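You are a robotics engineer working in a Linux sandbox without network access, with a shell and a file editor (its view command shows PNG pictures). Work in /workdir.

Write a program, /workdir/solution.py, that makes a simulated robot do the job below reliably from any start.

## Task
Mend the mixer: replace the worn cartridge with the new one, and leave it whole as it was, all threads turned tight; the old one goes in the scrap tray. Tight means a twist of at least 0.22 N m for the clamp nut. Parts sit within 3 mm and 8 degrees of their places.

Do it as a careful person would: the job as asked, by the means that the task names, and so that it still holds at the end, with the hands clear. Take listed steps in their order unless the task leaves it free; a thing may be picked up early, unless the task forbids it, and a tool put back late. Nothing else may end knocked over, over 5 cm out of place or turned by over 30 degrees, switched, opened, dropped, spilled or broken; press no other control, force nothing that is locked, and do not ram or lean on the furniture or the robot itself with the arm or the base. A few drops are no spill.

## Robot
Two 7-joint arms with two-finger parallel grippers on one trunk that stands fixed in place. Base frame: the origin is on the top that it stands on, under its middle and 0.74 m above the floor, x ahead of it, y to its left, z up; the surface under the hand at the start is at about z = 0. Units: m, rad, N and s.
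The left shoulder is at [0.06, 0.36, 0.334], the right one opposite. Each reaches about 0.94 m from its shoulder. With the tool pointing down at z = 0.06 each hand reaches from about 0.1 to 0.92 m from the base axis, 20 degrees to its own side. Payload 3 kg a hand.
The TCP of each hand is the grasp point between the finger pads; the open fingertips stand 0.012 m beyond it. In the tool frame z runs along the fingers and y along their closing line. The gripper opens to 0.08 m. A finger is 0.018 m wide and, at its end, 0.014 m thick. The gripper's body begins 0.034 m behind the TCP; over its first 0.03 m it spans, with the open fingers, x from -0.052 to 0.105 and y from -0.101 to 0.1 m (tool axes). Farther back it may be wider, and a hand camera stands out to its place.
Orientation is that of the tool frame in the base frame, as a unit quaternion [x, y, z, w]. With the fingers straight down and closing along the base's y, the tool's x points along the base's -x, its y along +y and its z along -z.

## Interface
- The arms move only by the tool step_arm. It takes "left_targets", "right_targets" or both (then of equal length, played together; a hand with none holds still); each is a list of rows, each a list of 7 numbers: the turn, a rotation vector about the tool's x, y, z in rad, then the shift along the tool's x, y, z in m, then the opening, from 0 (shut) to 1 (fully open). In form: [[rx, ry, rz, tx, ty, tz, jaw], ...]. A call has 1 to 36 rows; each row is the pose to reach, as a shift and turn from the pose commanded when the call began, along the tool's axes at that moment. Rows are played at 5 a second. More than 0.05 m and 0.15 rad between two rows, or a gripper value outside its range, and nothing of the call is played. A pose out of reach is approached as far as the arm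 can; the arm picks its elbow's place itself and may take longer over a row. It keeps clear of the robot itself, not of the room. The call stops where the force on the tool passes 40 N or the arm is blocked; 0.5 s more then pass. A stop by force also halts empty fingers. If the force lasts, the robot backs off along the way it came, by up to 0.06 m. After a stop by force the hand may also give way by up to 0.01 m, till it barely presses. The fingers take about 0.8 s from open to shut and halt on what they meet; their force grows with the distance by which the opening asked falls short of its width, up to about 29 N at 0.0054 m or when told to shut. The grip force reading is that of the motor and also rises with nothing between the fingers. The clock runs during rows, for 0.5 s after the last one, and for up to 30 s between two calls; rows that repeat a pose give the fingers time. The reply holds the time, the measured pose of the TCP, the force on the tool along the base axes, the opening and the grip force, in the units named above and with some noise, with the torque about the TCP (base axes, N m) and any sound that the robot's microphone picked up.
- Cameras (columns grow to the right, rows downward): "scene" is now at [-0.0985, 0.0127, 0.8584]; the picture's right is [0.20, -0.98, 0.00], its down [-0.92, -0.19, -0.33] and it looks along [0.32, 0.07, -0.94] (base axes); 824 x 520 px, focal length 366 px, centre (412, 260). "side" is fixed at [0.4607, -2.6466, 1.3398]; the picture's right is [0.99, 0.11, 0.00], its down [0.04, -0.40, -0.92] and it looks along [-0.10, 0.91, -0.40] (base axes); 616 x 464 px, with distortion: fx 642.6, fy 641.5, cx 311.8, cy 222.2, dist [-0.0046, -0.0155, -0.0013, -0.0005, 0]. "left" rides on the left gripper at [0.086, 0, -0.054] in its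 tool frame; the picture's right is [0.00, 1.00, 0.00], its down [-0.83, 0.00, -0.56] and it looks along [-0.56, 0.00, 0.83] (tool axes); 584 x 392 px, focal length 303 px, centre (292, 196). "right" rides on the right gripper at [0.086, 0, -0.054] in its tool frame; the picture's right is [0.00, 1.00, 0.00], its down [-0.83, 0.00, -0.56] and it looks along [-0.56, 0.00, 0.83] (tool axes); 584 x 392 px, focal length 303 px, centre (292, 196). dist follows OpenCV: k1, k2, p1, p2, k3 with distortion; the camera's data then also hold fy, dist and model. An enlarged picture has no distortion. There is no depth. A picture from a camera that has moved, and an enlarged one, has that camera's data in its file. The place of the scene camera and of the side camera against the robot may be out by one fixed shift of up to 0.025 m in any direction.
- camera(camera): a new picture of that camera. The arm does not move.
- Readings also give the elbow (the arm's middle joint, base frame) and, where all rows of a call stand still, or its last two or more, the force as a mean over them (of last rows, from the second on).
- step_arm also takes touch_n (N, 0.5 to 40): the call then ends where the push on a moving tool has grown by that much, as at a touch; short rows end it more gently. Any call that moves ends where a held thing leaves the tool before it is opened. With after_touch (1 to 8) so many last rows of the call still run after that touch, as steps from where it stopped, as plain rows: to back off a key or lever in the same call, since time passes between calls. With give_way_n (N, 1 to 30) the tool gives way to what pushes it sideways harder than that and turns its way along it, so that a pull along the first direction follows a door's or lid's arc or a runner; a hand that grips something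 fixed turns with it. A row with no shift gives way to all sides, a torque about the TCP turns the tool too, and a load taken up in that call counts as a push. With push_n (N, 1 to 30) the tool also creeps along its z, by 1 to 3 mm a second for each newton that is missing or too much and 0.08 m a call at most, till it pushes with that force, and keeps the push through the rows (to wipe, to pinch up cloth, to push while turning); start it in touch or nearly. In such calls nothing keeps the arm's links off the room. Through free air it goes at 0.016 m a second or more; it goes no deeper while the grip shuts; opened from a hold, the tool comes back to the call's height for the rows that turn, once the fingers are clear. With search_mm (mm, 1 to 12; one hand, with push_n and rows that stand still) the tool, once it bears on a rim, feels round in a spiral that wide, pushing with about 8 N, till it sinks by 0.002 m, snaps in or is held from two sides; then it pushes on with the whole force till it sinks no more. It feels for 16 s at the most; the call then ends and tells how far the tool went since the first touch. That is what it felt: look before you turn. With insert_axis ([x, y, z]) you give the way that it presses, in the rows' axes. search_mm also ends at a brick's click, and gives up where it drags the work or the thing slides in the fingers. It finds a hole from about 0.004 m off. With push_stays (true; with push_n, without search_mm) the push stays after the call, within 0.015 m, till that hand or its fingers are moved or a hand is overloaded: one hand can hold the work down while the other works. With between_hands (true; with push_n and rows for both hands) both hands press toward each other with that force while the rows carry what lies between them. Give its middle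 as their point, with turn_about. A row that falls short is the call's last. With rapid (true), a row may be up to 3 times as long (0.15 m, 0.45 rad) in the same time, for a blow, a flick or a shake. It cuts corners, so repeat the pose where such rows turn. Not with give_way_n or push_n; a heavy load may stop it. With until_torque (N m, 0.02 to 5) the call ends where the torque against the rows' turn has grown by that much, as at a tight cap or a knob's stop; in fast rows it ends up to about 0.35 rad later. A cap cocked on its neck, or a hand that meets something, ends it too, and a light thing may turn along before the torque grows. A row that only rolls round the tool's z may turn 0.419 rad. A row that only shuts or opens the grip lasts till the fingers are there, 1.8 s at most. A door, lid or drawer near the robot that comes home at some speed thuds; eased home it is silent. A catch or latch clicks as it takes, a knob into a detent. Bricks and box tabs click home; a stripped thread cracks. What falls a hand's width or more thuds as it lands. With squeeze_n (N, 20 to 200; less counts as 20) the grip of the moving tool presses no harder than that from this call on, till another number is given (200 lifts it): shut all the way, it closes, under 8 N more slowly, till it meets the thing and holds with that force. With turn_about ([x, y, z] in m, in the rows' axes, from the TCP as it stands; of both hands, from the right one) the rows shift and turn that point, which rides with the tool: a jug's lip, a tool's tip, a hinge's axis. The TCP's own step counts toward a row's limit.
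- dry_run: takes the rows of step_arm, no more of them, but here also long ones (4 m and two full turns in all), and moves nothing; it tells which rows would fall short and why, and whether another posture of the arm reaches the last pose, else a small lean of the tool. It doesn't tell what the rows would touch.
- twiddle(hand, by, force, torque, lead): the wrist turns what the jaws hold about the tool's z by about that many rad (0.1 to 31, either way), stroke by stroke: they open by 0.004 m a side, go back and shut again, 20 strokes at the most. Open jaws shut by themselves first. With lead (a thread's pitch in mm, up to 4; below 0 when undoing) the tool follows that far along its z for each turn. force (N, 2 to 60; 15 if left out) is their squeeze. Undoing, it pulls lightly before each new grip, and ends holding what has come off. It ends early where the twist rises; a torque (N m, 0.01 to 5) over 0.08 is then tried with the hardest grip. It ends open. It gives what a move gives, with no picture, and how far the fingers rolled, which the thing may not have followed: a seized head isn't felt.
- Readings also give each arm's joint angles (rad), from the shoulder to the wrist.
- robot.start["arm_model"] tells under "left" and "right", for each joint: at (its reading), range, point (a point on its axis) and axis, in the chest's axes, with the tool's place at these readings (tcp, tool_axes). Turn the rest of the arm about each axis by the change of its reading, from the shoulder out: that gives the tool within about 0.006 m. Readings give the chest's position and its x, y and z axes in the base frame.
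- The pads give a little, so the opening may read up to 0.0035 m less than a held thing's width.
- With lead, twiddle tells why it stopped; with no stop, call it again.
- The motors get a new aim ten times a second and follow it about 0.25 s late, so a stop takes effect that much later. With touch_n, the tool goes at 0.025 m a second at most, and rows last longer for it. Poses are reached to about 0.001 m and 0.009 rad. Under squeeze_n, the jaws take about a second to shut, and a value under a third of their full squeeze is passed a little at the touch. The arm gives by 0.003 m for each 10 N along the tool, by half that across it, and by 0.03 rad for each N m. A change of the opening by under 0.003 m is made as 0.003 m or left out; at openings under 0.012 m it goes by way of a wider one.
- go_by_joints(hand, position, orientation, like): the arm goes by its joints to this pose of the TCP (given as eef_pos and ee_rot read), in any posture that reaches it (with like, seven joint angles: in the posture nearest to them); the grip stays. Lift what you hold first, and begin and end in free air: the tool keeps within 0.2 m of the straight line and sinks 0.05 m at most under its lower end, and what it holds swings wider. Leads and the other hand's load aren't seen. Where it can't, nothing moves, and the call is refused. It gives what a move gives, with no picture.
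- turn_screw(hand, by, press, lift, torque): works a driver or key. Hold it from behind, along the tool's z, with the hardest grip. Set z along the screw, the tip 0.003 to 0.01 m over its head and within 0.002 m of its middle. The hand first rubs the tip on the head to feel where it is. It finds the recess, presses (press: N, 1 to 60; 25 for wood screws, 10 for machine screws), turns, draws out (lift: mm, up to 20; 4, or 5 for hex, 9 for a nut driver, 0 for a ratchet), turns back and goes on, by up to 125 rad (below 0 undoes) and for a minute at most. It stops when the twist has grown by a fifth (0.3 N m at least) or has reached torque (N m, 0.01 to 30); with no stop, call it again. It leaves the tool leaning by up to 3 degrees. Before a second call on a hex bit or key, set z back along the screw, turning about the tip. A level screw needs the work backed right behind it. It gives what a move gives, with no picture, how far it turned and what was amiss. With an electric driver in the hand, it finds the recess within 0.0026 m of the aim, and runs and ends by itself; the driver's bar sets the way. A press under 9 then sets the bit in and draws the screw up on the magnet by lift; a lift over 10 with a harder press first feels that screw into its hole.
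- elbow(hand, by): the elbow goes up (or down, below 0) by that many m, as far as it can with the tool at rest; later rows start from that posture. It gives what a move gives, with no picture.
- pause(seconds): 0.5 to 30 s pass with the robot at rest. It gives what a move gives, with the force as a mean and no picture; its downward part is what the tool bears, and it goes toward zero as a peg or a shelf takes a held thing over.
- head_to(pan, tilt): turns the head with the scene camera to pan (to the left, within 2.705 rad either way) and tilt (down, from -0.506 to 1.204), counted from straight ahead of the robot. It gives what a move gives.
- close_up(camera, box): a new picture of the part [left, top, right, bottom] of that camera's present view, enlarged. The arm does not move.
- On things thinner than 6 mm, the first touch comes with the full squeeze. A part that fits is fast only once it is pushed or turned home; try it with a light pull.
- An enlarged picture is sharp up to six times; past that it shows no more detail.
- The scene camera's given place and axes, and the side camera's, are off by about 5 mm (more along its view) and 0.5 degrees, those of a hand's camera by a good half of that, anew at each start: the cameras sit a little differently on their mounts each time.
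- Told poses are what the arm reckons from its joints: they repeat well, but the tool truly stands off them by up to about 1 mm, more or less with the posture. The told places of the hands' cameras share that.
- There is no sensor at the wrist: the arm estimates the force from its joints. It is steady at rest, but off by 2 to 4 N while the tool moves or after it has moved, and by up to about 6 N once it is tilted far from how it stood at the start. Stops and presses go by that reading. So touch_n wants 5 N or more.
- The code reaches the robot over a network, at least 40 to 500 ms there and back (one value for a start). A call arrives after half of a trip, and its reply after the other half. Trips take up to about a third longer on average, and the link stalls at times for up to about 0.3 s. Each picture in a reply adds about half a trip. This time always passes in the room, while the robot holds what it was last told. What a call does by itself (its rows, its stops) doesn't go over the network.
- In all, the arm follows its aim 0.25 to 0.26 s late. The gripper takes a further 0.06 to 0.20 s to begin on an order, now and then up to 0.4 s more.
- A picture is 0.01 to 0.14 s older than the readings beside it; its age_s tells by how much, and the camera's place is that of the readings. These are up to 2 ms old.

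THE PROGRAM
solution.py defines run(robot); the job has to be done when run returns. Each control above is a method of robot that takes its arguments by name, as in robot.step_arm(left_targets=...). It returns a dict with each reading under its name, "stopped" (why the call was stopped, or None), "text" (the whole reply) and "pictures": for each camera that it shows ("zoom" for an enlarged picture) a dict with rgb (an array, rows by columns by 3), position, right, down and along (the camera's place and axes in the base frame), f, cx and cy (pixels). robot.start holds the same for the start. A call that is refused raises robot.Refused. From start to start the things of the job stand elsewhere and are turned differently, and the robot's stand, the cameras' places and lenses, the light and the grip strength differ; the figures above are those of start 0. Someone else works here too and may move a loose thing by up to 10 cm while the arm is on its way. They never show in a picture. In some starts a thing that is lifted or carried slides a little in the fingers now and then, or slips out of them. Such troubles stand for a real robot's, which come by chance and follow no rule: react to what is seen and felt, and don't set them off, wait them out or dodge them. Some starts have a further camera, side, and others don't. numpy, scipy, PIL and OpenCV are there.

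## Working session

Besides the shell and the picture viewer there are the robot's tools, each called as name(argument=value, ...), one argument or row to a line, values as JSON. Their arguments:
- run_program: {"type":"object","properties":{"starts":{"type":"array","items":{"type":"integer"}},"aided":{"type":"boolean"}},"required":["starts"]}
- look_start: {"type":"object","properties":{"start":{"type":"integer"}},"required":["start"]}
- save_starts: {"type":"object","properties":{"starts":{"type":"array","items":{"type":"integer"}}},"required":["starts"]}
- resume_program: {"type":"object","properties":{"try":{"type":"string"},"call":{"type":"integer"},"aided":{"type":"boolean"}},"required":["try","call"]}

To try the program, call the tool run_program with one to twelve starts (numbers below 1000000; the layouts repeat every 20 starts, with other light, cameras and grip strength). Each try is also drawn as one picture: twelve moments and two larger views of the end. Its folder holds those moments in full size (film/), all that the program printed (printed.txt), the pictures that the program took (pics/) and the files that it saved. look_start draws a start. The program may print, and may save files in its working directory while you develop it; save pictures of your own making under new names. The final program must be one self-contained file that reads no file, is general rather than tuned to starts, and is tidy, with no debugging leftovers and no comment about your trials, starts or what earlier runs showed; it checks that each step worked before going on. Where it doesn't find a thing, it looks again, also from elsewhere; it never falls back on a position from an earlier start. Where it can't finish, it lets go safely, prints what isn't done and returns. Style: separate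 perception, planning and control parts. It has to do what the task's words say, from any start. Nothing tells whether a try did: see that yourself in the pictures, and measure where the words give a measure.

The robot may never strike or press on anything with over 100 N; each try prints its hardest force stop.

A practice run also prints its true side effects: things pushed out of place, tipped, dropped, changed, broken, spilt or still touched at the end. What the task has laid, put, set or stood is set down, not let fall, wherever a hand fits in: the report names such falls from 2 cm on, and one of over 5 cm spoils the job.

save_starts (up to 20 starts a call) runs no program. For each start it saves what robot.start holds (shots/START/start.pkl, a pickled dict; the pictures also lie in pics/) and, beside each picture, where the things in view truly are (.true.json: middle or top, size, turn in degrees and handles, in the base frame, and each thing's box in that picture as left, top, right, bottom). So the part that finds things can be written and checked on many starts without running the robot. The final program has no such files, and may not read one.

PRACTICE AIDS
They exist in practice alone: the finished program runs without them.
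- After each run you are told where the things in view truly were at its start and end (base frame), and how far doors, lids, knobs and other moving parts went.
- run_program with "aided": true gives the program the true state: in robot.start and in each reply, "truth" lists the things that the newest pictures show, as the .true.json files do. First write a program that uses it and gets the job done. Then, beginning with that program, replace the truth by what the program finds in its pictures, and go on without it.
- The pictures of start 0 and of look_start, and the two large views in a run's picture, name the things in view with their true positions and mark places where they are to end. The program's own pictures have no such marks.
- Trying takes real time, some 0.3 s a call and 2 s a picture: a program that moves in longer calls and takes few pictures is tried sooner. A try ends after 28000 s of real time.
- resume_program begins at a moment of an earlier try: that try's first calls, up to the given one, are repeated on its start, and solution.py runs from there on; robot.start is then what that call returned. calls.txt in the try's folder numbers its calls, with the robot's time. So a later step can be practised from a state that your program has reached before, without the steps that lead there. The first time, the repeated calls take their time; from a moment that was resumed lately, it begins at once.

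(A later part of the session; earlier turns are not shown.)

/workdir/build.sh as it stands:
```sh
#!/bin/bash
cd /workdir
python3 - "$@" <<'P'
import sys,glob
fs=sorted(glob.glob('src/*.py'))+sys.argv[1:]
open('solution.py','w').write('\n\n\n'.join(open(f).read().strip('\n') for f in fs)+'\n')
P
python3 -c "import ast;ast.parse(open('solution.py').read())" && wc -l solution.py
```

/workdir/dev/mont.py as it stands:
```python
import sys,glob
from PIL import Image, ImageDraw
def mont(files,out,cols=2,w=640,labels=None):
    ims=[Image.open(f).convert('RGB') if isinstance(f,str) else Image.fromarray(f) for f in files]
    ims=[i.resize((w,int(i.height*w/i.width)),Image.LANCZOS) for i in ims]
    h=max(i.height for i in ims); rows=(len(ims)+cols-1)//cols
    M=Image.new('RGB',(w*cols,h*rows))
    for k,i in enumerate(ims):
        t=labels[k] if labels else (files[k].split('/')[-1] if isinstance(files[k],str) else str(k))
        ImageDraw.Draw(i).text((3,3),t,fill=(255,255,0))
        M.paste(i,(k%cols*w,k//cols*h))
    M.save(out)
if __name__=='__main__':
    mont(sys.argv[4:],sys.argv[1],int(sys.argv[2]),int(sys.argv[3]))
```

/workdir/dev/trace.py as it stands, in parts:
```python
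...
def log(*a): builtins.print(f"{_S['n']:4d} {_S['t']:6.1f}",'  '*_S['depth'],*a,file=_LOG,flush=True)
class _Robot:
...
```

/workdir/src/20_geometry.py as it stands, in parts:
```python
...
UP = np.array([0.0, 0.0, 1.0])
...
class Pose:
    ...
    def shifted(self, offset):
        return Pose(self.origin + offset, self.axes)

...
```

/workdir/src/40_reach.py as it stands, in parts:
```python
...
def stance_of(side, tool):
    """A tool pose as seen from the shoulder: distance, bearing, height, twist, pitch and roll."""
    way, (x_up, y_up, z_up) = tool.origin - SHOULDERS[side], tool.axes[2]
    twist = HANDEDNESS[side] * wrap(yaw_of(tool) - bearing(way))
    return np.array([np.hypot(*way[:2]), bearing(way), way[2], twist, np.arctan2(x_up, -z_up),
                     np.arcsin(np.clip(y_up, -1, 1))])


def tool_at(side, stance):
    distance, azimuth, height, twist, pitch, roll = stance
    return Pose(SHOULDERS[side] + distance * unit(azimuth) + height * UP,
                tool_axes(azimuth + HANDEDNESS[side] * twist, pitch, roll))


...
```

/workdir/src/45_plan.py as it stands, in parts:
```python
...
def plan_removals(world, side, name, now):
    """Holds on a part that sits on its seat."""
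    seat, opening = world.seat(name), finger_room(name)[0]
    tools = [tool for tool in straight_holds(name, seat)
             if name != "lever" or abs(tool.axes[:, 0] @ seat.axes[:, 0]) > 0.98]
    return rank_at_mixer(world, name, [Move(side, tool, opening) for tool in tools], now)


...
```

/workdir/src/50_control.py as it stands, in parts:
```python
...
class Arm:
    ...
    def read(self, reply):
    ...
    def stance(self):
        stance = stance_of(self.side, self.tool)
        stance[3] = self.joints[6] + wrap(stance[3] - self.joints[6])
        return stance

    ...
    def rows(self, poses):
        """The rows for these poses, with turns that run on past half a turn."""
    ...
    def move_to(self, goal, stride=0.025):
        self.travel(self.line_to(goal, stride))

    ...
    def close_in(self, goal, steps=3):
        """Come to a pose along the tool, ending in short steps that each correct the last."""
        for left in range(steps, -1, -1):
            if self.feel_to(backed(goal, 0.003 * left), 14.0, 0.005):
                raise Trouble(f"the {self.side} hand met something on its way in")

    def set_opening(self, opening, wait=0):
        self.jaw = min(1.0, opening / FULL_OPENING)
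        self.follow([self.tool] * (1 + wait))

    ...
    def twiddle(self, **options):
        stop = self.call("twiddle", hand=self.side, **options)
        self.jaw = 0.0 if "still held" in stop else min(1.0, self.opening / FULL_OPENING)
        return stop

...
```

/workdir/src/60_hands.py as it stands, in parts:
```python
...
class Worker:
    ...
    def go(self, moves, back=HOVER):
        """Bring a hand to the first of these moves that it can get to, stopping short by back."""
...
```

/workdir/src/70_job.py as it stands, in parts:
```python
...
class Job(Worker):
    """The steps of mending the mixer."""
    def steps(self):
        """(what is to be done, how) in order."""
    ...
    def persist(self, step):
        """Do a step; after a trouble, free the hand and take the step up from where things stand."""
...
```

```bash
cd /workdir; W=200 ./lg 022_start13 | awk '$1>=135 && $1<330' | grep -v -E "is_bare|= go|find_in_hand" | head -70; W=260 ./lg '022_start8' "passed its limit|blocked"; W=260 ./lg '022_start19' "passed its limit|blocked"
```

```text
 136 362.4 = find_again old m0.59(0.60,0.75,1.00) at[ 339.5 -118. 4. ] tilt 0 ERR[3. 1.2 0. ] (true tilt 0)
 136 362.4 > fit new
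 136 362.4 > pick_up new
 136 362.4 > inspect new [333.9 295. 35.2]
 139 368.6 = examine new 1 m0.69 at[334.1 295. 0.5] tilt 1 ERR[2.2 2. 0.5] dh -179.7 (true tilt 0)
 139 368.6 = turn_to_tab lead 6.5 at[334.1 295. 0.5] tilt 1 ERR[2.2 2. 0.5] dh 0.3 (true tilt 0)
 142 374.7 = examine new 2 m0.35 at[329.3 295.4 0.2] tilt 1 ERR[-2.5 2.4 0.2] dh 89.7 (true tilt 0)
 142 374.7 = turn_to_tab lead 18.7 at[329.3 295.4 0.2] tilt 1 ERR[-2.5 2.4 0.2] dh -0.3 (true tilt 0)
 146 385.4 = examine new 3 m0.46 at[334.7 291.5 0.6] tilt 1 ERR[ 2.8 -1.5 0.6] dh -179.1 (true tilt 0)
 146 385.4 = turn_to_tab lead 7.6 at[334.7 291.5 0.6] tilt 1 ERR[ 2.8 -1.5 0.6] dh 0.9 (true tilt 0)
 146 385.4 = inspect at[334.2 292.5 0.6] tilt 1 ERR[ 2.3 -0.5 0.6] dh 0.9 (true tilt 0)
 149 391.6 = find_again new m0.66(0.66,0.98,1.00) at[334.8 291.8 0.6] tilt 1 ERR[ 3. -1.2 0.6] dh 0.7 (true tilt 0)
 156 403.1 = check_hold new [-0.5 0.1 49.7] lean -1.0 o 0.023 at[333.9 292.9 79.6] tilt 2 ERR[ 4. -1.1 -0.4] dh 1.0 (true tilt 0)
 156 403.1 > insert new
 160 410.6 = check_hold new [ 0. 0.1 49.9] lean -0.3 o 0.023 at[284.7 153. 114.2] tilt 1 ERR[-1.8 2. 0.2] dh 0.2 (true tilt 2)
 164 416.3 . step_arm {'touch_n': 7.0} TOUCH [284. 153.2 149.8] [-0.9, 0.1, 1.1] 
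 165 416.3 = check_hold new [ 0.1 -0.2 50.2] lean -0.5 o 0.023 at[284.5 153. 99.6] tilt 0 ERR[-1. 3. -0.4] dh 0.4 (true tilt 1)
 166 422.8 . step_arm {'push_n': 9.0, 'search_mm': 4} stopped in row 5 (right hand): it sank and bears again, or is held from two sides; the commanded pose is now t [279.9 153.1 117.2] [-1.1, -0.5, 1.
 167 424.4 . step_arm {'touch_n': 7.0} TOUCH [280.2 153.1 117.2] [-1.1, -0.9, 1.4] 
 170 428.2 = measure_on_mixer new m0.10 at[284.4 151.3 72.7] tilt 0 ERR[2.9 1.3 4.7] dh 0.9 (true tilt 0)
 170 428.2 !! fit the new cartridge is not on its seat
 170 428.2 > recover
 172 432.9 > fit new
 172 432.9 > pick_up new
 172 432.9 > inspect new [279. 152.8 102.3]
 175 435.7 = examine new 1 m0.64 at[282. 153.3 69. ] tilt 1 ERR[0.5 3.3 1. ] dh -0.1 (true tilt 0)
 175 435.7 = turn_to_tab lead 2.5 at[282. 153.3 69. ] tilt 1 ERR[0.5 3.3 1. ] dh -0.1 (true tilt 0)
 178 442.1 = examine new 2 m0.43 at[284.2 149.7 71.2] tilt 2 ERR[ 2.7 -0.2 3.2] dh -0.8 (true tilt 0)
 178 442.1 = turn_to_tab lead 4.1 at[284.2 149.7 71.2] tilt 2 ERR[ 2.7 -0.2 3.2] dh 2.2 (true tilt 0)
 182 452.2 = examine new 3 m0.34 at[279.5 149.6 71.7] tilt 1 ERR[-2. -0.3 3.7] dh -1.1 (true tilt 0)
 182 452.2 = inspect None
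 182 452.2 > hunt new [279. 152.8 102.3]
 186 463.2 = find_anywhere new m0.58 [284. 149. 71.] t1 TRUE [0.28, 0.15, 0.104] 0
 186 463.2 > inspect new [281.7 149.3 106.7]
 189 468.6 = examine new 1 m0.67 at[284.4 152.3 68.5] tilt 1 ERR[2.9 2.3 0.5] dh -0.4 (true tilt 0)
 189 468.6 = turn_to_tab lead 4.0 at[284.4 152.3 68.5] tilt 1 ERR[2.9 2.3 0.5] dh -0.4 (true tilt 0)
 192 475.0 = examine new 2 m0.39 at[280.1 151.3 71.1] tilt 1 ERR[-1.4 1.3 3.1] dh -1.6 (true tilt 0)
 192 475.0 = turn_to_tab lead 0.8 at[280.1 151.3 71.1] tilt 1 ERR[-1.4 1.3 3.1] dh -91.6 (true tilt 0)
 196 484.3 = examine new 3 m0.48 at[284.3 148.7 70.9] tilt 2 ERR[ 2.8 -1.3 2.9] dh -0.7 (true tilt 0)
 196 484.3 = turn_to_tab lead 12.5 at[284.3 148.7 70.9] tilt 2 ERR[ 2.8 -1.3 2.9] dh -0.7 (true tilt 0)
 196 484.3 = inspect at[283.8 149.5 70.9] tilt 2 ERR[ 2.3 -0.4 2.9] dh -0.7 (true tilt 0)
 199 490.2 = find_again new m0.61(0.61,0.90,0.82) at[284.4 149.2 70.6] tilt 2 ERR[ 2.9 -0.7 2.6] dh 3.4 (true tilt 0)
 207 503.7 = check_hold new [-1.9 0.1 51.4] lean -0.3 o 0.023 at[285.8 149.2 113.5] tilt 2 ERR[ 4.3 -0.7 0.5] dh 5.7 (true tilt 0)
 207 503.7 > insert new
 210 506.1 = check_hold new [-2. 0.6 51.9] lean -0.1 o 0.023 at[285.2 152.9 115.2] tilt 0 ERR[2.7 0. 0.2] dh 5.9 (true tilt 2)
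 214 511.6 . step_arm {'touch_n': 7.0} TOUCH [282.4 152.5 151.2] [0.0, 0.1, 2.5] 
 215 511.6 = check_hold new [-1.8 0.4 51. ] lean -0.4 o 0.023 at[284.2 152.6 100.2] tilt 0 ERR[ 2.7 -0.3 1.2] dh 5.4 (true tilt 2)
 216 517.5 . step_arm {'push_n': 9.0, 'search_mm': 4} stopped in row 5 (right hand): it sank and bears again, or is held from two sides; the commanded pose is now t [284.3 149.9 124.7] [-1.1, -0.3, 1.
 217 519.0 . step_arm {'touch_n': 7.0} TOUCH [284.3 150. 124.7] [-1.1, -0.7, 0.9] 
 218 519.0 = check_hold new [-1.4 0.2 51. ] lean -0.7 o 0.0229 at[285.3 149.5 73.7] tilt 0 ERR[ 1.8 -0.3 1.7] dh 0.9 (true tilt 3)
 219 524.5 . step_arm {'push_n': 6.0} [284.2 149.6 119.6] [-1.0, -0.7, 5.6] 
 220 526.2 . step_arm {'touch_n': 7.0} TOUCH [284.1 149.6 119.3] [-1.3, 1.4, 1.0] 
 223 529.9 = measure_on_mixer new m0.16 at[284.5 151. 67.3] tilt 0 ERR[ 3. 1.1 -0.7] dh 5.2 (true tilt 0)
 223 529.9 !! fit the new cartridge is not on its seat
 223 529.9 > recover
 225 534.3 > fit new
 225 534.3 > pick_up new
 225 534.3 > inspect new [283.3 149.5 103.5]
 228 537.5 = examine new 1 m0.71 at[283.8 151.8 70.5] tilt 2 ERR[2.3 1.9 2.5] dh 0.5 (true tilt 0)
 228 537.5 = turn_to_tab lead 4.7 at[283.8 151.8 70.5] tilt 2 ERR[2.3 1.9 2.5] dh 0.5 (true tilt 0)
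 231 544.4 = examine new 2 m0.31 at[280.1 151.9 71.1] tilt 2 ERR[-1.4 2. 3.1] dh 0.2 (true tilt 0)
 231 544.4 = turn_to_tab lead 7.3 at[280.1 151.9 71.1] tilt 2 ERR[-1.4 2. 3.1] dh 0.2 (true tilt 0)
 235 554.1 = examine new 3 m0.47 at[284.1 148.3 70.9] tilt 2 ERR[ 2.6 -1.6 2.9] dh 0.4 (true tilt 0)
 235 554.1 = turn_to_tab lead 10.1 at[284.1 148.3 70.9] tilt 2 ERR[ 2.6 -1.6 2.9] dh 0.4 (true tilt 0)
 235 554.1 = inspect at[283.7 149.2 70.9] tilt 2 ERR[ 2.2 -0.7 2.9] dh 0.4 (true tilt 0)
 238 560.0 = find_again new m0.61(0.61,0.91,0.84) at[284.4 148.7 70.7] tilt 2 ERR[ 2.9 -1.2 2.7] dh 0.4 (true tilt 0)
 246 573.6 = check_hold new [-1.1 -0.2 51.9] lean -0.0 o 0.023 at[285.9 149.3 112.7] tilt 2 ERR[ 3.4 -0.7 0.7] dh 0.9 (true tilt 0)
 246 573.6 > insert new
 249 575.9 = check_hold new [-0.8 -0.1 51.6] lean -0.1 o 0.023 at[284.1 152.2 114.9] tilt 0 ERR[2.6 0.3 0.9] dh 1.1 (true tilt 2)
 253 581.5 . step_arm {'touch_n': 7.0} TOUCH [283.1 152.3 151.7] [-0.6, -0.8, 0.6] 
## 022_start8
 84 294.5 . twiddle the force on the tool passed its limit at 40 N (the readings are from after the stop); the commanded pose is n fingers rolled: -1.536 [280.6 -0. 115.1] [0.2, -1.3, 2.3] [-0.264, 0.253, 1.19, 2.635, -0.548, 0.464, -2.225]
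## 022_start19
 68 216.6 . twiddle the force on the tool passed its limit at 40 N (the readings are from after the stop); the commanded pose is n fingers rolled: -5.306 [283.7 -0.1 112.7] [-0.5, 0.4, -0.4] [-0.024, 0.171, 0.976, 2.644, -0.384, 0.422, -1.78]
```

```bash
cd /workdir; for s in 7 8 19 9; do grep -E "twiddle" runs/022_start$s/log.txt | sed 's/  */ /g; s/(the readings.*is n//' | cut -c1-250; echo; done; grep -h calibrate runs/022_*/log.txt runs/021_*/log.txt | sed 's/  */ /g' | cut -c1-120; head -8 runs/022_start13/log.txt | sed 's/  */ /g'
```

```text
 67 115.1 . twiddle the force on the tool passed its limit at 45 N  fingers rolled: -0.716 [182. 0.9 106.3] [-1.9, -4.3, 6.7] [0.148, 0.04, 1.072, 2.786, -0.115, 0.339, -0.391]
 68 119.2 . twiddle the force on the tool passed its limit at 48 N  fingers rolled: -0.541 [181.1 1.2 106. ] [1.4, 0.3, -1.7] [0.066, 0.051, 1.148, 2.784, -0.154, 0.342, -1.063]
 69 122.2 . twiddle the force on the tool passed its limit at 49 N  fingers rolled: -0.017 [181.2 1.1 107.7] [-3.5, -10.8, 23.9] [0.024, 0.035, 1.199, 2.787, -0.098, 0.34, -1.211]

 82 225.9 . twiddle fingers rolled: -16.581 [282.2 0.3 112.4] [0.8, -0.5, 0.9] [-0.45, 0.545, 1.328, 2.583, -0.988, 0.653, -3.375]
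 83 280.3 . twiddle it turns too hard, or the strokes slip, at about 0.74 N m fingers rolled: -6.789 [281.1 1.5 114.1] [-1.1, -1.0, 1.7] [0.033, 0.152, 0.932, 2.648, -0.284, 0.414, -0.881]
 84 294.5 . twiddle the force on the tool passed its limit at 40 N  fingers rolled: -1.536 [280.6 -0. 115.1] [0.2, -1.3, 2.3] [-0.264, 0.253, 1.19, 2.635, -0.548, 0.464, -2.225]
 247 675.9 . twiddle fingers rolled: 15.778 [281.8 0.5 106. ] [-2.3, -2.2, 1.3] [0.447, 0.127, 0.538, 2.656, -0.182, 0.374, -0.49]
 248 702.7 . twiddle the twist at the wrist rose to the torque asked for fingers rolled: 2.321 [282. 0.2 106. ] [-0.1, -2.6, 1.2] [0.377, 0.134, 0.602, 2.653, -0.195, 0.382, -0.946]

 67 176.4 . twiddle fingers rolled: -17.104 [282.2 -0.5 110.9] [-0.3, 0.3, 0.5] [-0.377, 0.419, 1.265, 2.601, -0.833, 0.56, -3.461]
 68 216.6 . twiddle the force on the tool passed its limit at 40 N  fingers rolled: -5.306 [283.7 -0.1 112.7] [-0.5, 0.4, -0.4] [-0.024, 0.171, 0.976, 2.644, -0.384, 0.422, -1.78]
 69 245.4 . twiddle it has come off its thread and is still held fingers rolled: -5.079 [281.9 0.5 119.5] [-0.2, 0.1, -1.9] [-0.414, 0.384, 1.316, 2.609, -0.763, 0.559, -3.428]
 241 589.8 . twiddle fingers rolled: 17.628 [282.6 -0.5 105.6] [-0.6, -0.1, 0.0] [0.77, 0.113, 0.234, 2.651, -0.091, 0.382, 1.789]
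 242 613.2 . twiddle the twist at the wrist rose to the torque asked for fingers rolled: 0.716 [282.7 -0.1 106.1] [0.0, -0.5, -0.1] [0.384, 0.136, 0.597, 2.644, -0.201, 0.4, -1.285]

 67 222.4 . twiddle fingers rolled: -16.424 [282.3 -1.4 110. ] [0.7, 1.2, 0.1] [-0.351, 0.394, 1.246, 2.602, -0.784, 0.553, -3.513]
 68 240.3 . twiddle it has come off its thread and is still held fingers rolled: -3.142 [282. -0.7 115.1] [1.6, -1.4, -1.1] [-0.433, 0.476, 1.323, 2.59, -0.888, 0.623, -3.442]
 240 681.7 . twiddle fingers rolled: 16.93 [282.3 0.5 105.8] [0.9, 1.0, 1.0] [0.716, 0.113, 0.284, 2.656, -0.096, 0.37, 1.812]
 241 706.9 . twiddle the twist at the wrist rose to the torque asked for fingers rolled: 1.501 [282.3 -0.9 105.8] [1.9, 1.7, 0.4] [0.429, 0.129, 0.552, 2.655, -0.176, 0.38, -0.524]

 16 28.9 = calibrate [1.7 1.9 2.4] [ 4.8 1. -1.7] mixer [182.7 100.3 0. ] 179.7 at[182.7 100.3 88. ] tilt 0 ERR[0.7 0.3 
 150 374.3 = calibrate [ 0.1 0.8 10.2] [ 1.1 0.1 -6.9] mixer [182.7 100.3 0. ] 179.7 at[182.7 100.3 88. ] tilt 0 ERR[-57
 16 30.3 = calibrate [-0.9 -0.2 5.6] [4.6 0.4 0.5] mixer [281.1 149.8 0. ] -179.9 at[281.1 149.8 88. ] tilt 0 ERR[-0.9 -
 16 29.4 = calibrate [3.2 1.6 0.6] [6.7 4.5 1.6] mixer [282.5 100.2 0. ] -179.9 at[282.5 100.2 88. ] tilt 0 ERR[0.5 0.2 
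 17 36.4 = calibrate [ 1.6 0.3 -1.2] [2.3 2.1 0.5] mixer [284.6 152.3 0. ] 179.9 at[284.6 152.3 88. ] tilt 0 ERR[2.6 2.3
 355 771.6 = calibrate [ 4.2 -0.2 -3. ] [-1.6 -2.5 4. ] mixer [284.6 152.3 0. ] 179.9 at[284.6 152.3 88. ] tilt 0 ERR[18
 17 33.8 = calibrate [ 0.3 1.3 -4.2] [ 2.4 -0.6 -1.3] mixer [231.8 150.6 0. ] 179.9 at[231.8 150.6 88. ] tilt 0 ERR[-0.2
 333 715.6 = calibrate [0.1 1.3 4.5] [ 3.4 -4.5 -2.4] mixer [231.8 150.6 0. ] 179.9 at[231.8 150.6 88. ] tilt 0 ERR[ 11.
 17 31.3 = calibrate [-4. -3.4 2.6] [ 0.2 -5.2 -1.4] mixer [281.7 149.7 0. ] -179.8 at[281.7 149.7 88. ] tilt 0 ERR[-0.3
 16 29.1 = calibrate [1.8 1.4 5.3] [6.4 1.7 1.2] mixer [281.5 100.2 0. ] 179.8 at[281.5 100.2 88. ] tilt 0 ERR[-0.5 0.2 
 16 28.3 = calibrate [0. 1.8 8.9] [6.4 1. 1.8] mixer [282.1 -0.3 0. ] 179.9 at[282.1 -0.3 88. ] tilt 0 ERR[ 0.1 -0.3 0. 
 147 379.0 = calibrate [ 1.5 -0.5 1.3] [1.8 1.4 3.6] mixer [282.1 -0.3 0. ] 179.9 at[282.1 -0.3 88. ] tilt 0 ERR[-117.9 
 16 32.3 = calibrate [-0.2 -0.3 0.2] [ 5.3 -4.8 -2.4] mixer [282.2 99.9 0. ] 179.9 at[282.2 99.9 88. ] tilt 0 ERR[ 0.2 -
 16 27.3 = calibrate [1.8 0.2 0.4] [ 1.5 -2.1 -0.5] mixer [181.8 0.5 0. ] 179.9 at[181.8 0.5 88. ] tilt 0 ERR[-0.2 0.5 0
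 16 33.4 = calibrate [-2.4 -0. 1.4] [5.1 0.9 3. ] mixer [282.4 0.6 0. ] -179.8 at[282.4 0.6 88. ] tilt 0 ERR[0.4 0.6 0. 
 163 449.8 = calibrate [0.3 1.2 1.7] [ 2.9 1.1 -2.4] mixer [282.4 0.6 0. ] -179.8 at[282.4 0.6 88. ] tilt 0 ERR[ 102.4 -
 16 38.8 = calibrate [1. 1.9 2.1] [5.7 0.8 1.6] mixer [282.4 -0.7 0. ] 179.8 at[282.4 -0.7 88. ] tilt 0 ERR[ 0.4 -0.7 0.
 148 420.8 = calibrate [-1.6 -3. -3.2] [-4.2 -2.5 -1.4] mixer [282.4 -0.7 0. ] 179.8 at[282.4 -0.7 88. ] tilt 0 ERR[162.
 16 29.6 = calibrate [-0.7 -3.2 2.3] [ 4.9 -2.2 0.5] mixer [281.8 0. 0. ] -179.8 at[281.8 0. 88. ] tilt 0 ERR[-0.2 0. 0.
 148 334.3 = calibrate [2.4 3.2 3. ] [ 6.2 2.8 -10.7] mixer [281.8 0. 0. ] -179.8 at[281.8 0. 88. ] tilt 0 ERR[-79.2 140
 16 30.4 = calibrate [1.5 1.8 2.5] [ 4.3 1.9 -1.5] mixer [182.8 100.3 0. ] 179.8 at[182.8 100.3 88. ] tilt 0 ERR[0.8 0.3
 181 401.2 = calibrate [1.7 2.6 8.2] [ 6. 1.6 -1. ] mixer [182.8 100.3 0. ] 179.8 at[182.8 100.3 88. ] tilt 0 ERR[-217.2
 16 30.4 = calibrate [0.3 0.6 3.1] [7. 0.4 0.4] mixer [282.2 0.3 0. ] 179.7 at[282.2 0.3 88. ] tilt 0 ERR[0.2 0.3 0. ] (
 147 333.1 = calibrate [0.6 3.7 2.3] [-1.7 -4.8 4.2] mixer [282.2 0.3 0. ] 179.7 at[282.2 0.3 88. ] tilt 0 ERR[ 2.2 -159
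 9 23.6 = go right [295.2 135.7 210. ] twist,pitch,roll [20. -0. 0.]
 12 28.7 = go right [286.9 151.5 210. ] twist,pitch,roll [-69. -0. 0.]
 16 36.4 = go right [286.9 151.5 210. ] twist,pitch,roll [89. -0. 0.]
 17 36.4 = calibrate [ 1.6 0.3 -1.2] [2.3 2.1 0.5] mixer [284.6 152.3 0. ] 179.9 at[284.6 152.3 88. ] tilt 0 ERR[2.6 2.3 0. ] (true tilt 0)
 17 36.4 > survey
 21 46.4 = find_tray m0.58(0.58,0.84,1.00) [ 340.1 -117.9 -0. ] true [0.337, -0.115, 0.004]
 22 46.4 = find_anywhere new m0.57 [335. 296. 0.] t0 | m0.11 [296. 168. 94.] t32 TRUE [0.333, 0.294, 0.036] 0
 22 46.4 > set_aside lever
```

```bash
cd /workdir; ls runs/022_start7/film; python3 dev/mont.py /tmp/m.png 2 800 $(ls runs/022_start7/film/*.png | sed -n '6,9p')
```

```text
00_0s.png
01_15s.png
02_33s.png
03_48s.png
04_66s.png
05_79s.png
06_98s.png
07_110s.png
08_137s.png
09_153s.png
10_182s.png
11_195s.png
```

View /tmp/m.png

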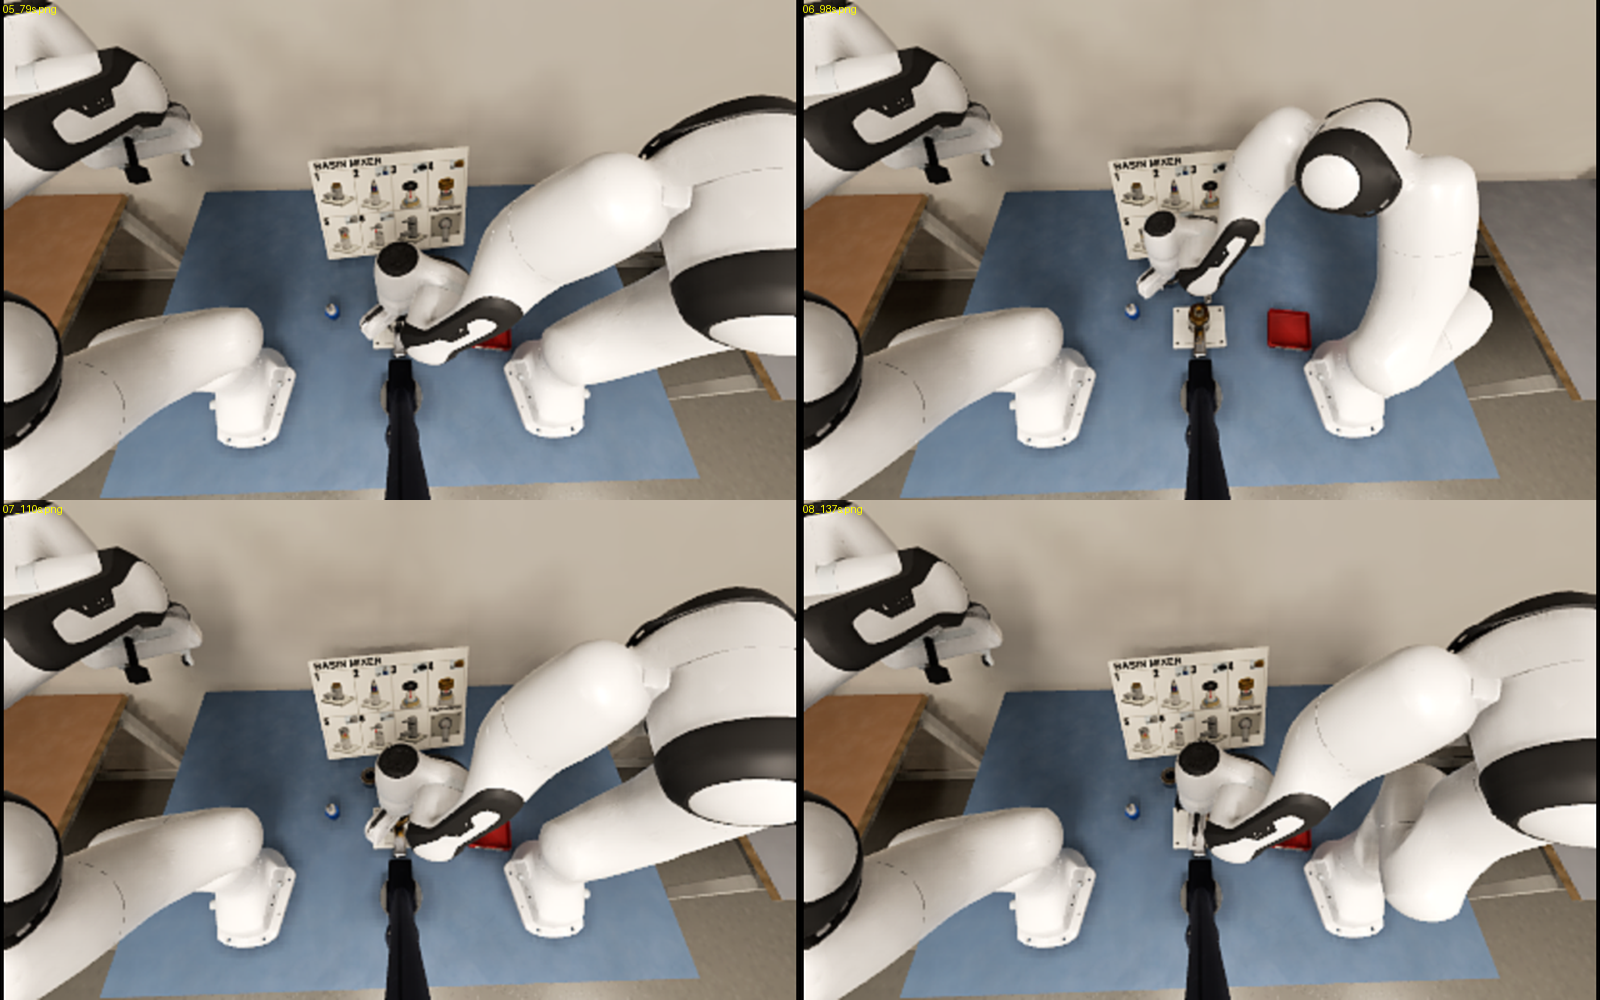

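```bash
cd /workdir; cat > dev/p_roll.py <<'P'
def run(robot):
    robot=_Robot(robot); job=Job(robot); W=job.world
    for _,step in list(job.steps())[:3]: job.persist(step)
    move=job.go(plan_removals(W,'right','nut',job.arm.tool)); arm=job.arm; arm.close_in(move.tool)
    axis=move.tool.origin.copy(); st=stance_of('right',move.tool)
    def at(tw,z): s=st.copy(); s[3]=tw; s[2]=z; return tool_at('right',s)
    def say(tag,rep): log(tag,(np.array(rep['right_eef_pos'])-axis)*1000,rep['right_contact_force'],rep['right_wrist_torque'],rep['right_joint angles'],rep['right_opening'],(rep['stopped'] or '')[:70])
    def roll(tag,to,z,step=.3,**k):
        a=arm.stance[3]; n=int(abs(to-a)/step)+1; z0=arm.tool.origin[2]
        rep=robot.step_arm(**arm.rows([at(t,zz) for t,zz in zip(np.linspace(a,to,n+1)[1:],np.linspace(z0,z,n+1)[1:])]),**k); arm.read(rep); say(tag,rep)
    z=axis[2]
    for t in (.8,1.5,.9,.3,-.3,-.9,-1.5,-.6,.3,1.2): roll('open',t,z)
    for k in range(3):
        arm.set_opening(0.); 
        if k==0:
            for t in (.9,.6,.3,0,-.3,-.6,-.9,-1.2): z+=.0015*.3/6.283; roll('grip',t,z)
        else: z+=.0015*2.4/6.283; roll('gripL',-1.2,z,step=(.15,.3)[k-1])
        arm.set_opening(.058); roll('back',1.2,z,.4)
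    for k in range(2):
        rep=robot.twiddle(hand='right',by=-1.5,force=30,lead=-1.5); arm.read(rep); say('twid',rep); arm.jaw=.058/.08
        roll('back',1.2,arm.tool.origin[2],.4)
    arm.move_to(arm.tool.shifted(.08*UP))
P
./build.sh dev/trace.py dev/p_roll.py
```

```text
2235 solution.py
```

run_program(
  starts=[7,8],
  aided=true,
)

```text
start 7: the program ran to its end; ended at 174 s after 100 calls; force stops 0; side effects: none; picture: runs/023_start7/film.png
truly, at the start (base frame, m): new cartridge middle [0.217, 0.182, 0.036], turned -145.0 degrees; cover sleeve middle [0.182, 0.0, 0.104], turned -90.0 degrees; mixer lever middle [0.152, 0.0, 0.139], turned -90.0 degrees; scrap tray top [0.159, -0.24, 0.004], turned -98.0 degrees; mixer leaflet middle [0.505, 0.009, 0.133], turned -84.0 degrees
truly, at the end (base frame, m): new cartridge middle [0.217, 0.182, 0.036], turned -145.0 degrees; pressure ring middle [0.182, 0.0, 0.105], turned -90.0 degrees; clamp nut middle [0.182, 0.0, 0.105], turned 133.0 degrees; cover sleeve middle [0.32, 0.079, 0.016], turned -85.0 degrees; mixer lever middle [0.29, -0.024, 0.016], turned -85.0 degrees; worn cartridge middle [0.18, 0.0, 0.104], turned -90.0 degrees; scrap tray middle [0.159, -0.24, 0.014], turned -98.0 degrees; mixer leaflet middle [0.505, 0.009, 0.133], turned -84.0 degrees

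start 8: the program crashed; ended at 205 s after 106 calls; force stops 0; side effects: none; picture: runs/023_start8/film.png
truly, at the start (base frame, m): new cartridge middle [0.276, 0.157, 0.036], turned -58.0 degrees; cover sleeve middle [0.282, 0.0, 0.104], turned -90.0 degrees; mixer lever middle [0.252, 0.0, 0.139], turned -90.0 degrees; scrap tray top [0.166, -0.141, 0.004], turned -120.0 degrees; mixer leaflet middle [0.509, -0.03, 0.133], turned -110.0 degrees
truly, at the end (base frame, m): new cartridge middle [0.276, 0.157, 0.036], turned -58.0 degrees; pressure ring middle [0.282, 0.0, 0.105], turned -90.0 degrees; clamp nut middle [0.282, 0.0, 0.104], turned -175.0 degrees; cover sleeve middle [0.181, 0.14, 0.016], turned -60.0 degrees; mixer lever middle [0.353, 0.129, 0.016], turned -70.0 degrees; worn cartridge middle [0.28, 0.0, 0.104], turned -90.0 degrees; scrap tray top [0.166, -0.141, 0.004], turned -120.0 degrees; scrap tray middle [0.166, -0.141, 0.014], turned -120.0 degrees; mixer leaflet middle [0.509, -0.03, 0.133], turned -110.0 degrees
Traceback (most recent call last):
  File "solution.py", line 2231, in run
    arm.set_opening(.058); roll('back',1.2,z,.4)
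                           ~~~~^^^^^^^^^^^^^^^^^
  File "solution.py", line 2223, in roll
    rep=robot.step_arm(**arm.rows([at(t,zz) for t,zz in zip(np.linspace(a,to,n+1)[1:],np.linspace(z0,z,n+1)[1:])]),**k); arm.read(rep); say(tag,rep)
  File "solution.py", line 2138, in f
    try: rep=getattr(s._r,k)(**a)
             ~~~~~~~~~~~~~~~^^^^^
Refused: row 1 steps farther than a row can; nothing moved
```

```bash
cd /workdir; W=175 ./lg '023_*' " (open|grip|gripL|back|twid) "
```

```text
## 023_start7
 67 115.7 open [ 0.8 -0.1 -0.1] [0.8, 0.3, 0.3] [0.14, 0.16, 0.05] [0.241, 0.033, 0.983, 2.787, -0.084, 0.337, 0.866] 0.0756 
 68 116.9 open [-0.6 -0.1 0.4] [0.0, -1.4, -0.7] [0.16, 0.11, 0.09] [0.291, 0.024, 0.941, 2.789, -0.066, 0.339, 1.552] 0.0756 
 69 118.0 open [ 0. -0.2 -0.4] [1.9, -0.6, -1.1] [0.11, 0.26, 0.03] [0.271, 0.031, 0.956, 2.787, -0.072, 0.34, 0.939] 0.0756 
 70 119.0 open [-0.2 0.2 0.4] [0.1, -0.7, 0.4] [0.13, 0.1, 0.09] [0.248, 0.028, 0.981, 2.787, -0.068, 0.342, 0.347] 0.0756 
 71 120.2 open [ 0.7 0.2 -0.1] [0.3, -1.2, -0.3] [0.1, 0.13, 0.05] [0.223, 0.033, 1.0, 2.786, -0.087, 0.342, -0.239] 0.0756 
 72 121.3 open [-1.3 0.6 -0.4] [-0.6, -0.2, -1.0] [0.09, -0.05, 0.06] [0.194, 0.037, 1.033, 2.789, -0.084, 0.332, -0.84] 0.0756 
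 73 122.5 open [ 0.6 -0.3 -0.1] [1.2, -0.8, -0.3] [0.24, 0.18, 0.17] [0.162, 0.035, 1.059, 2.787, -0.106, 0.34, -1.422] 0.0756 
 74 123.8 open [-0.3 -0.7 0.4] [-0.4, -2.2, 1.6] [0.36, 0.19, 0.04] [0.23, 0.024, 1.0, 2.793, -0.061, 0.33, -0.55] 0.0756 
 75 125.0 open [0.1 0.3 0.2] [1.2, -1.0, -0.2] [0.2, 0.19, 0.03] [0.293, 0.026, 0.935, 2.786, -0.068, 0.342, 0.356] 0.0756 
 76 126.3 open [ 0.4 0.3 -0.2] [-0.2, -0.5, -1.2] [0.08, 0.12, 0.21] [0.349, 0.026, 0.881, 2.786, -0.066, 0.34, 1.237] 0.0756 
 78 128.7 grip [ 0.3 0.3 -0.3] [-3.2, -6.9, 12.1] [-0.26, -0.25, 0.02] [0.339, 0.028, 0.89, 2.787, -0.063, 0.337, 0.948] 0.0479 
 79 129.7 grip [ 0.2 0.3 -0.1] [0.3, 0.6, 1.0] [0.56, 0.73, -0.03] [0.33, 0.026, 0.901, 2.789, -0.059, 0.335, 0.634] 0.0479 
 80 130.6 grip [0.1 0.2 0.3] [1.0, 4.7, 0.2] [-0.14, -0.37, 0.07] [0.325, 0.024, 0.908, 2.789, -0.049, 0.339, 0.333] 0.0479 
 81 131.5 grip [ 0.1 -0. 0.5] [4.1, 3.6, -1.6] [0.09, 0.72, 0.05] [0.319, 0.023, 0.913, 2.787, -0.051, 0.342, 0.04] 0.0476 
 82 132.5 grip [ 0.2 -0.1 0.7] [3.4, 1.0, 7.4] [0.16, 0.77, -0.1] [0.314, 0.021, 0.918, 2.791, -0.051, 0.337, -0.265] 0.0476 
 83 133.3 grip [ 0.3 -0.1 0.7] [1.9, -6.5, 14.1] [0.38, 0.05, 0.01] [0.309, 0.021, 0.923, 2.789, -0.054, 0.34, -0.56] 0.0479 
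 84 134.2 grip [ 0.4 -0.1 0.7] [11.0, 7.4, -8.8] [-0.19, 0.38, 0.1] [0.3, 0.023, 0.932, 2.787, -0.052, 0.344, -0.864] 0.0476 
 85 135.0 grip [ 0.5 -0. 0.7] [6.9, -4.8, 4.0] [0.04, -0.18, 0.18] [0.29, 0.023, 0.941, 2.787, -0.061, 0.344, -1.157] 0.0476 
 87 138.5 back [-2. -0.6 0.4] [0.0, -1.2, -0.1] [0.03, 0.1, 0.17] [0.403, 0.019, 0.838, 2.793, -0.014, 0.335, 1.21] 0.0577 
 89 144.1 gripL [ 1.2 -0.9 0.8] [4.2, 0.9, -4.7] [-0.25, 0.2, 0.07] [0.346, 0.021, 0.885, 2.789, -0.047, 0.344, -1.166] 0.0476 
 91 147.5 back [-1.5 0.3 1.7] [1.2, 0.7, 0.2] [0.02, 0.13, 0.08] [0.447, 0.014, 0.794, 2.787, -0.04, 0.347, 1.236] 0.0577 
 93 151.5 gripL [ 1.2 -0.8 1.8] [3.9, -8.4, 0.8] [0.4, 0.33, -0.01] [0.4, 0.014, 0.834, 2.789, -0.031, 0.346, -1.182] 0.0479 
 95 154.9 back [-1.2 1.5 1.3] [0.0, -0.4, -0.9] [0.1, 0.16, -0.11] [0.483, 0.019, 0.757, 2.787, -0.061, 0.339, 1.26] 0.058 
 96 162.3 twid [ 0.1 -1.4 1.9] [-0.7, -1.2, 0.6] [0.1, -0.06, -0.02] [0.466, 0.009, 0.773, 2.794, -0.014, 0.339, -0.29] 0.0731 
 97 163.7 back [0. 0.1 2.5] [-1.2, -1.6, -1.0] [0.26, -0.07, 0.07] [0.497, 0.01, 0.744, 2.789, -0.04, 0.346, 1.236] 0.0582 
 98 171.3 twid [ 0.3 -0.2 2.8] [0.3, -0.6, -1.2] [0.19, -0.03, 0.01] [0.49, 0.007, 0.75, 2.793, -0.01, 0.34, -0.293] 0.0728 
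 99 172.6 back [ 0. -0. 3.2] [0.8, -0.5, -0.7] [0.11, 0.13, 0.0] [0.518, 0.005, 0.724, 2.789, -0.035, 0.347, 1.236] 0.0577 
## 023_start8
 82 169.5 open [ 0.5 0.4 -0.6] [-0.4, -0.4, 1.1] [0.09, -0.04, 0.01] [0.401, 0.134, 0.579, 2.648, -0.188, 0.382, 0.939] 0.0759 
 83 171.0 open [-0.3 -0.1 0.3] [-0.3, -1.1, 1.5] [0.08, 0.04, -0.02] [0.499, 0.122, 0.492, 2.649, -0.152, 0.391, 1.607] 0.0759 
 84 172.2 open [0.5 0.5 0.1] [-0.8, -2.2, 1.3] [0.23, -0.01, 0.04] [0.428, 0.131, 0.555, 2.646, -0.183, 0.393, 1.023] 0.0759 
 85 173.3 open [-0.8 -0.6 0. ] [-1.1, -2.5, 2.2] [0.39, -0.08, 0.13] [0.353, 0.133, 0.625, 2.655, -0.208, 0.379, 0.456] 0.0759 
 86 174.7 open [ 0.6 0.3 -0.1] [-0.9, -1.2, 0.7] [0.16, -0.1, -0.06] [0.202, 0.161, 0.763, 2.641, -0.283, 0.403, -0.101] 0.0759 
 87 176.0 open [-0.2 -0.1 0.1] [-0.7, -1.6, 1.3] [0.22, -0.09, -0.09] [0.106, 0.175, 0.85, 2.641, -0.34, 0.408, -0.658] 0.0759 
 88 177.3 open [-0.6 -0.2 0. ] [-0.1, -1.8, 1.5] [0.17, -0.06, 0.09] [0.002, 0.199, 0.942, 2.637, -0.417, 0.419, -1.196] 0.0759 
 89 178.8 open [ 0.7 -0.3 -0.3] [-0.4, -1.4, 0.5] [0.18, 0.1, -0.04] [0.173, 0.162, 0.789, 2.646, -0.291, 0.393, -0.387] 0.0759 
 90 180.2 open [0.3 0.3 0.1] [0.0, -2.4, 0.9] [0.23, 0.14, -0.07] [0.337, 0.14, 0.641, 2.646, -0.239, 0.391, 0.482] 0.0759 
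 91 181.6 open [ 0.1 0.4 -0.2] [-0.4, -2.1, 1.6] [0.15, 0.04, -0.01] [0.459, 0.129, 0.529, 2.649, -0.162, 0.384, 1.312] 0.0759 
 93 184.5 grip [-0.2 -0.3 -0.6] [-0.1, -6.5, 0.0] [0.02, 0.01, 0.07] [0.422, 0.133, 0.562, 2.648, -0.176, 0.389, 1.019] 0.0485 
 94 185.5 grip [-0.2 -0.2 -0.5] [1.5, -5.5, -1.6] [0.16, 0.26, -0.06] [0.389, 0.134, 0.592, 2.649, -0.199, 0.389, 0.745] 0.0485 
 95 186.7 grip [-0.3 -0.1 -0.4] [-1.7, -5.4, -3.9] [0.1, -0.01, 0.08] [0.353, 0.138, 0.625, 2.648, -0.215, 0.389, 0.457] 0.0485 
 96 188.0 grip [-0.3 -0.1 -0.3] [-4.1, -4.5, -5.3] [0.27, -0.26, 0.0] [0.316, 0.141, 0.661, 2.648, -0.232, 0.391, 0.166] 0.0485 
 97 188.9 grip [-0.4 -0.1 -0.2] [-3.0, -4.9, -7.5] [0.11, -0.14, 0.11] [0.213, 0.155, 0.754, 2.646, -0.279, 0.396, -0.094] 0.0485 
 98 190.2 grip [-0.6 0.2 0. ] [-6.4, -6.5, -8.3] [0.41, -0.2, -0.01] [0.171, 0.161, 0.792, 2.644, -0.302, 0.4, -0.379] 0.0485 
 99 191.4 grip [-0.7 0.1 0.1] [-4.6, 2.1, -16.1] [0.26, -0.03, -0.07] [0.124, 0.169, 0.836, 2.642, -0.328, 0.403, -0.67] 0.0485 
 100 192.4 grip [-0.7 0.1 0.3] [-7.4, 0.0, -12.0] [0.33, 0.07, 0.02] [0.073, 0.178, 0.88, 2.644, -0.346, 0.403, -0.949] 0.0485 
 102 196.6 back [ 3.2 -0.2 5.6] [-0.4, -1.7, 0.9] [0.1, 0.02, 0.01] [0.431, 0.113, 0.553, 2.644, -0.152, 0.407, 1.316] 0.0587 
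 104 202.5 gripL [-2.5 2.6 5.5] [-8.8, -3.6, 16.3] [0.14, 0.13, -0.22] [0.063, 0.159, 0.906, 2.642, -0.323, 0.415, -0.96] 0.0485 
```

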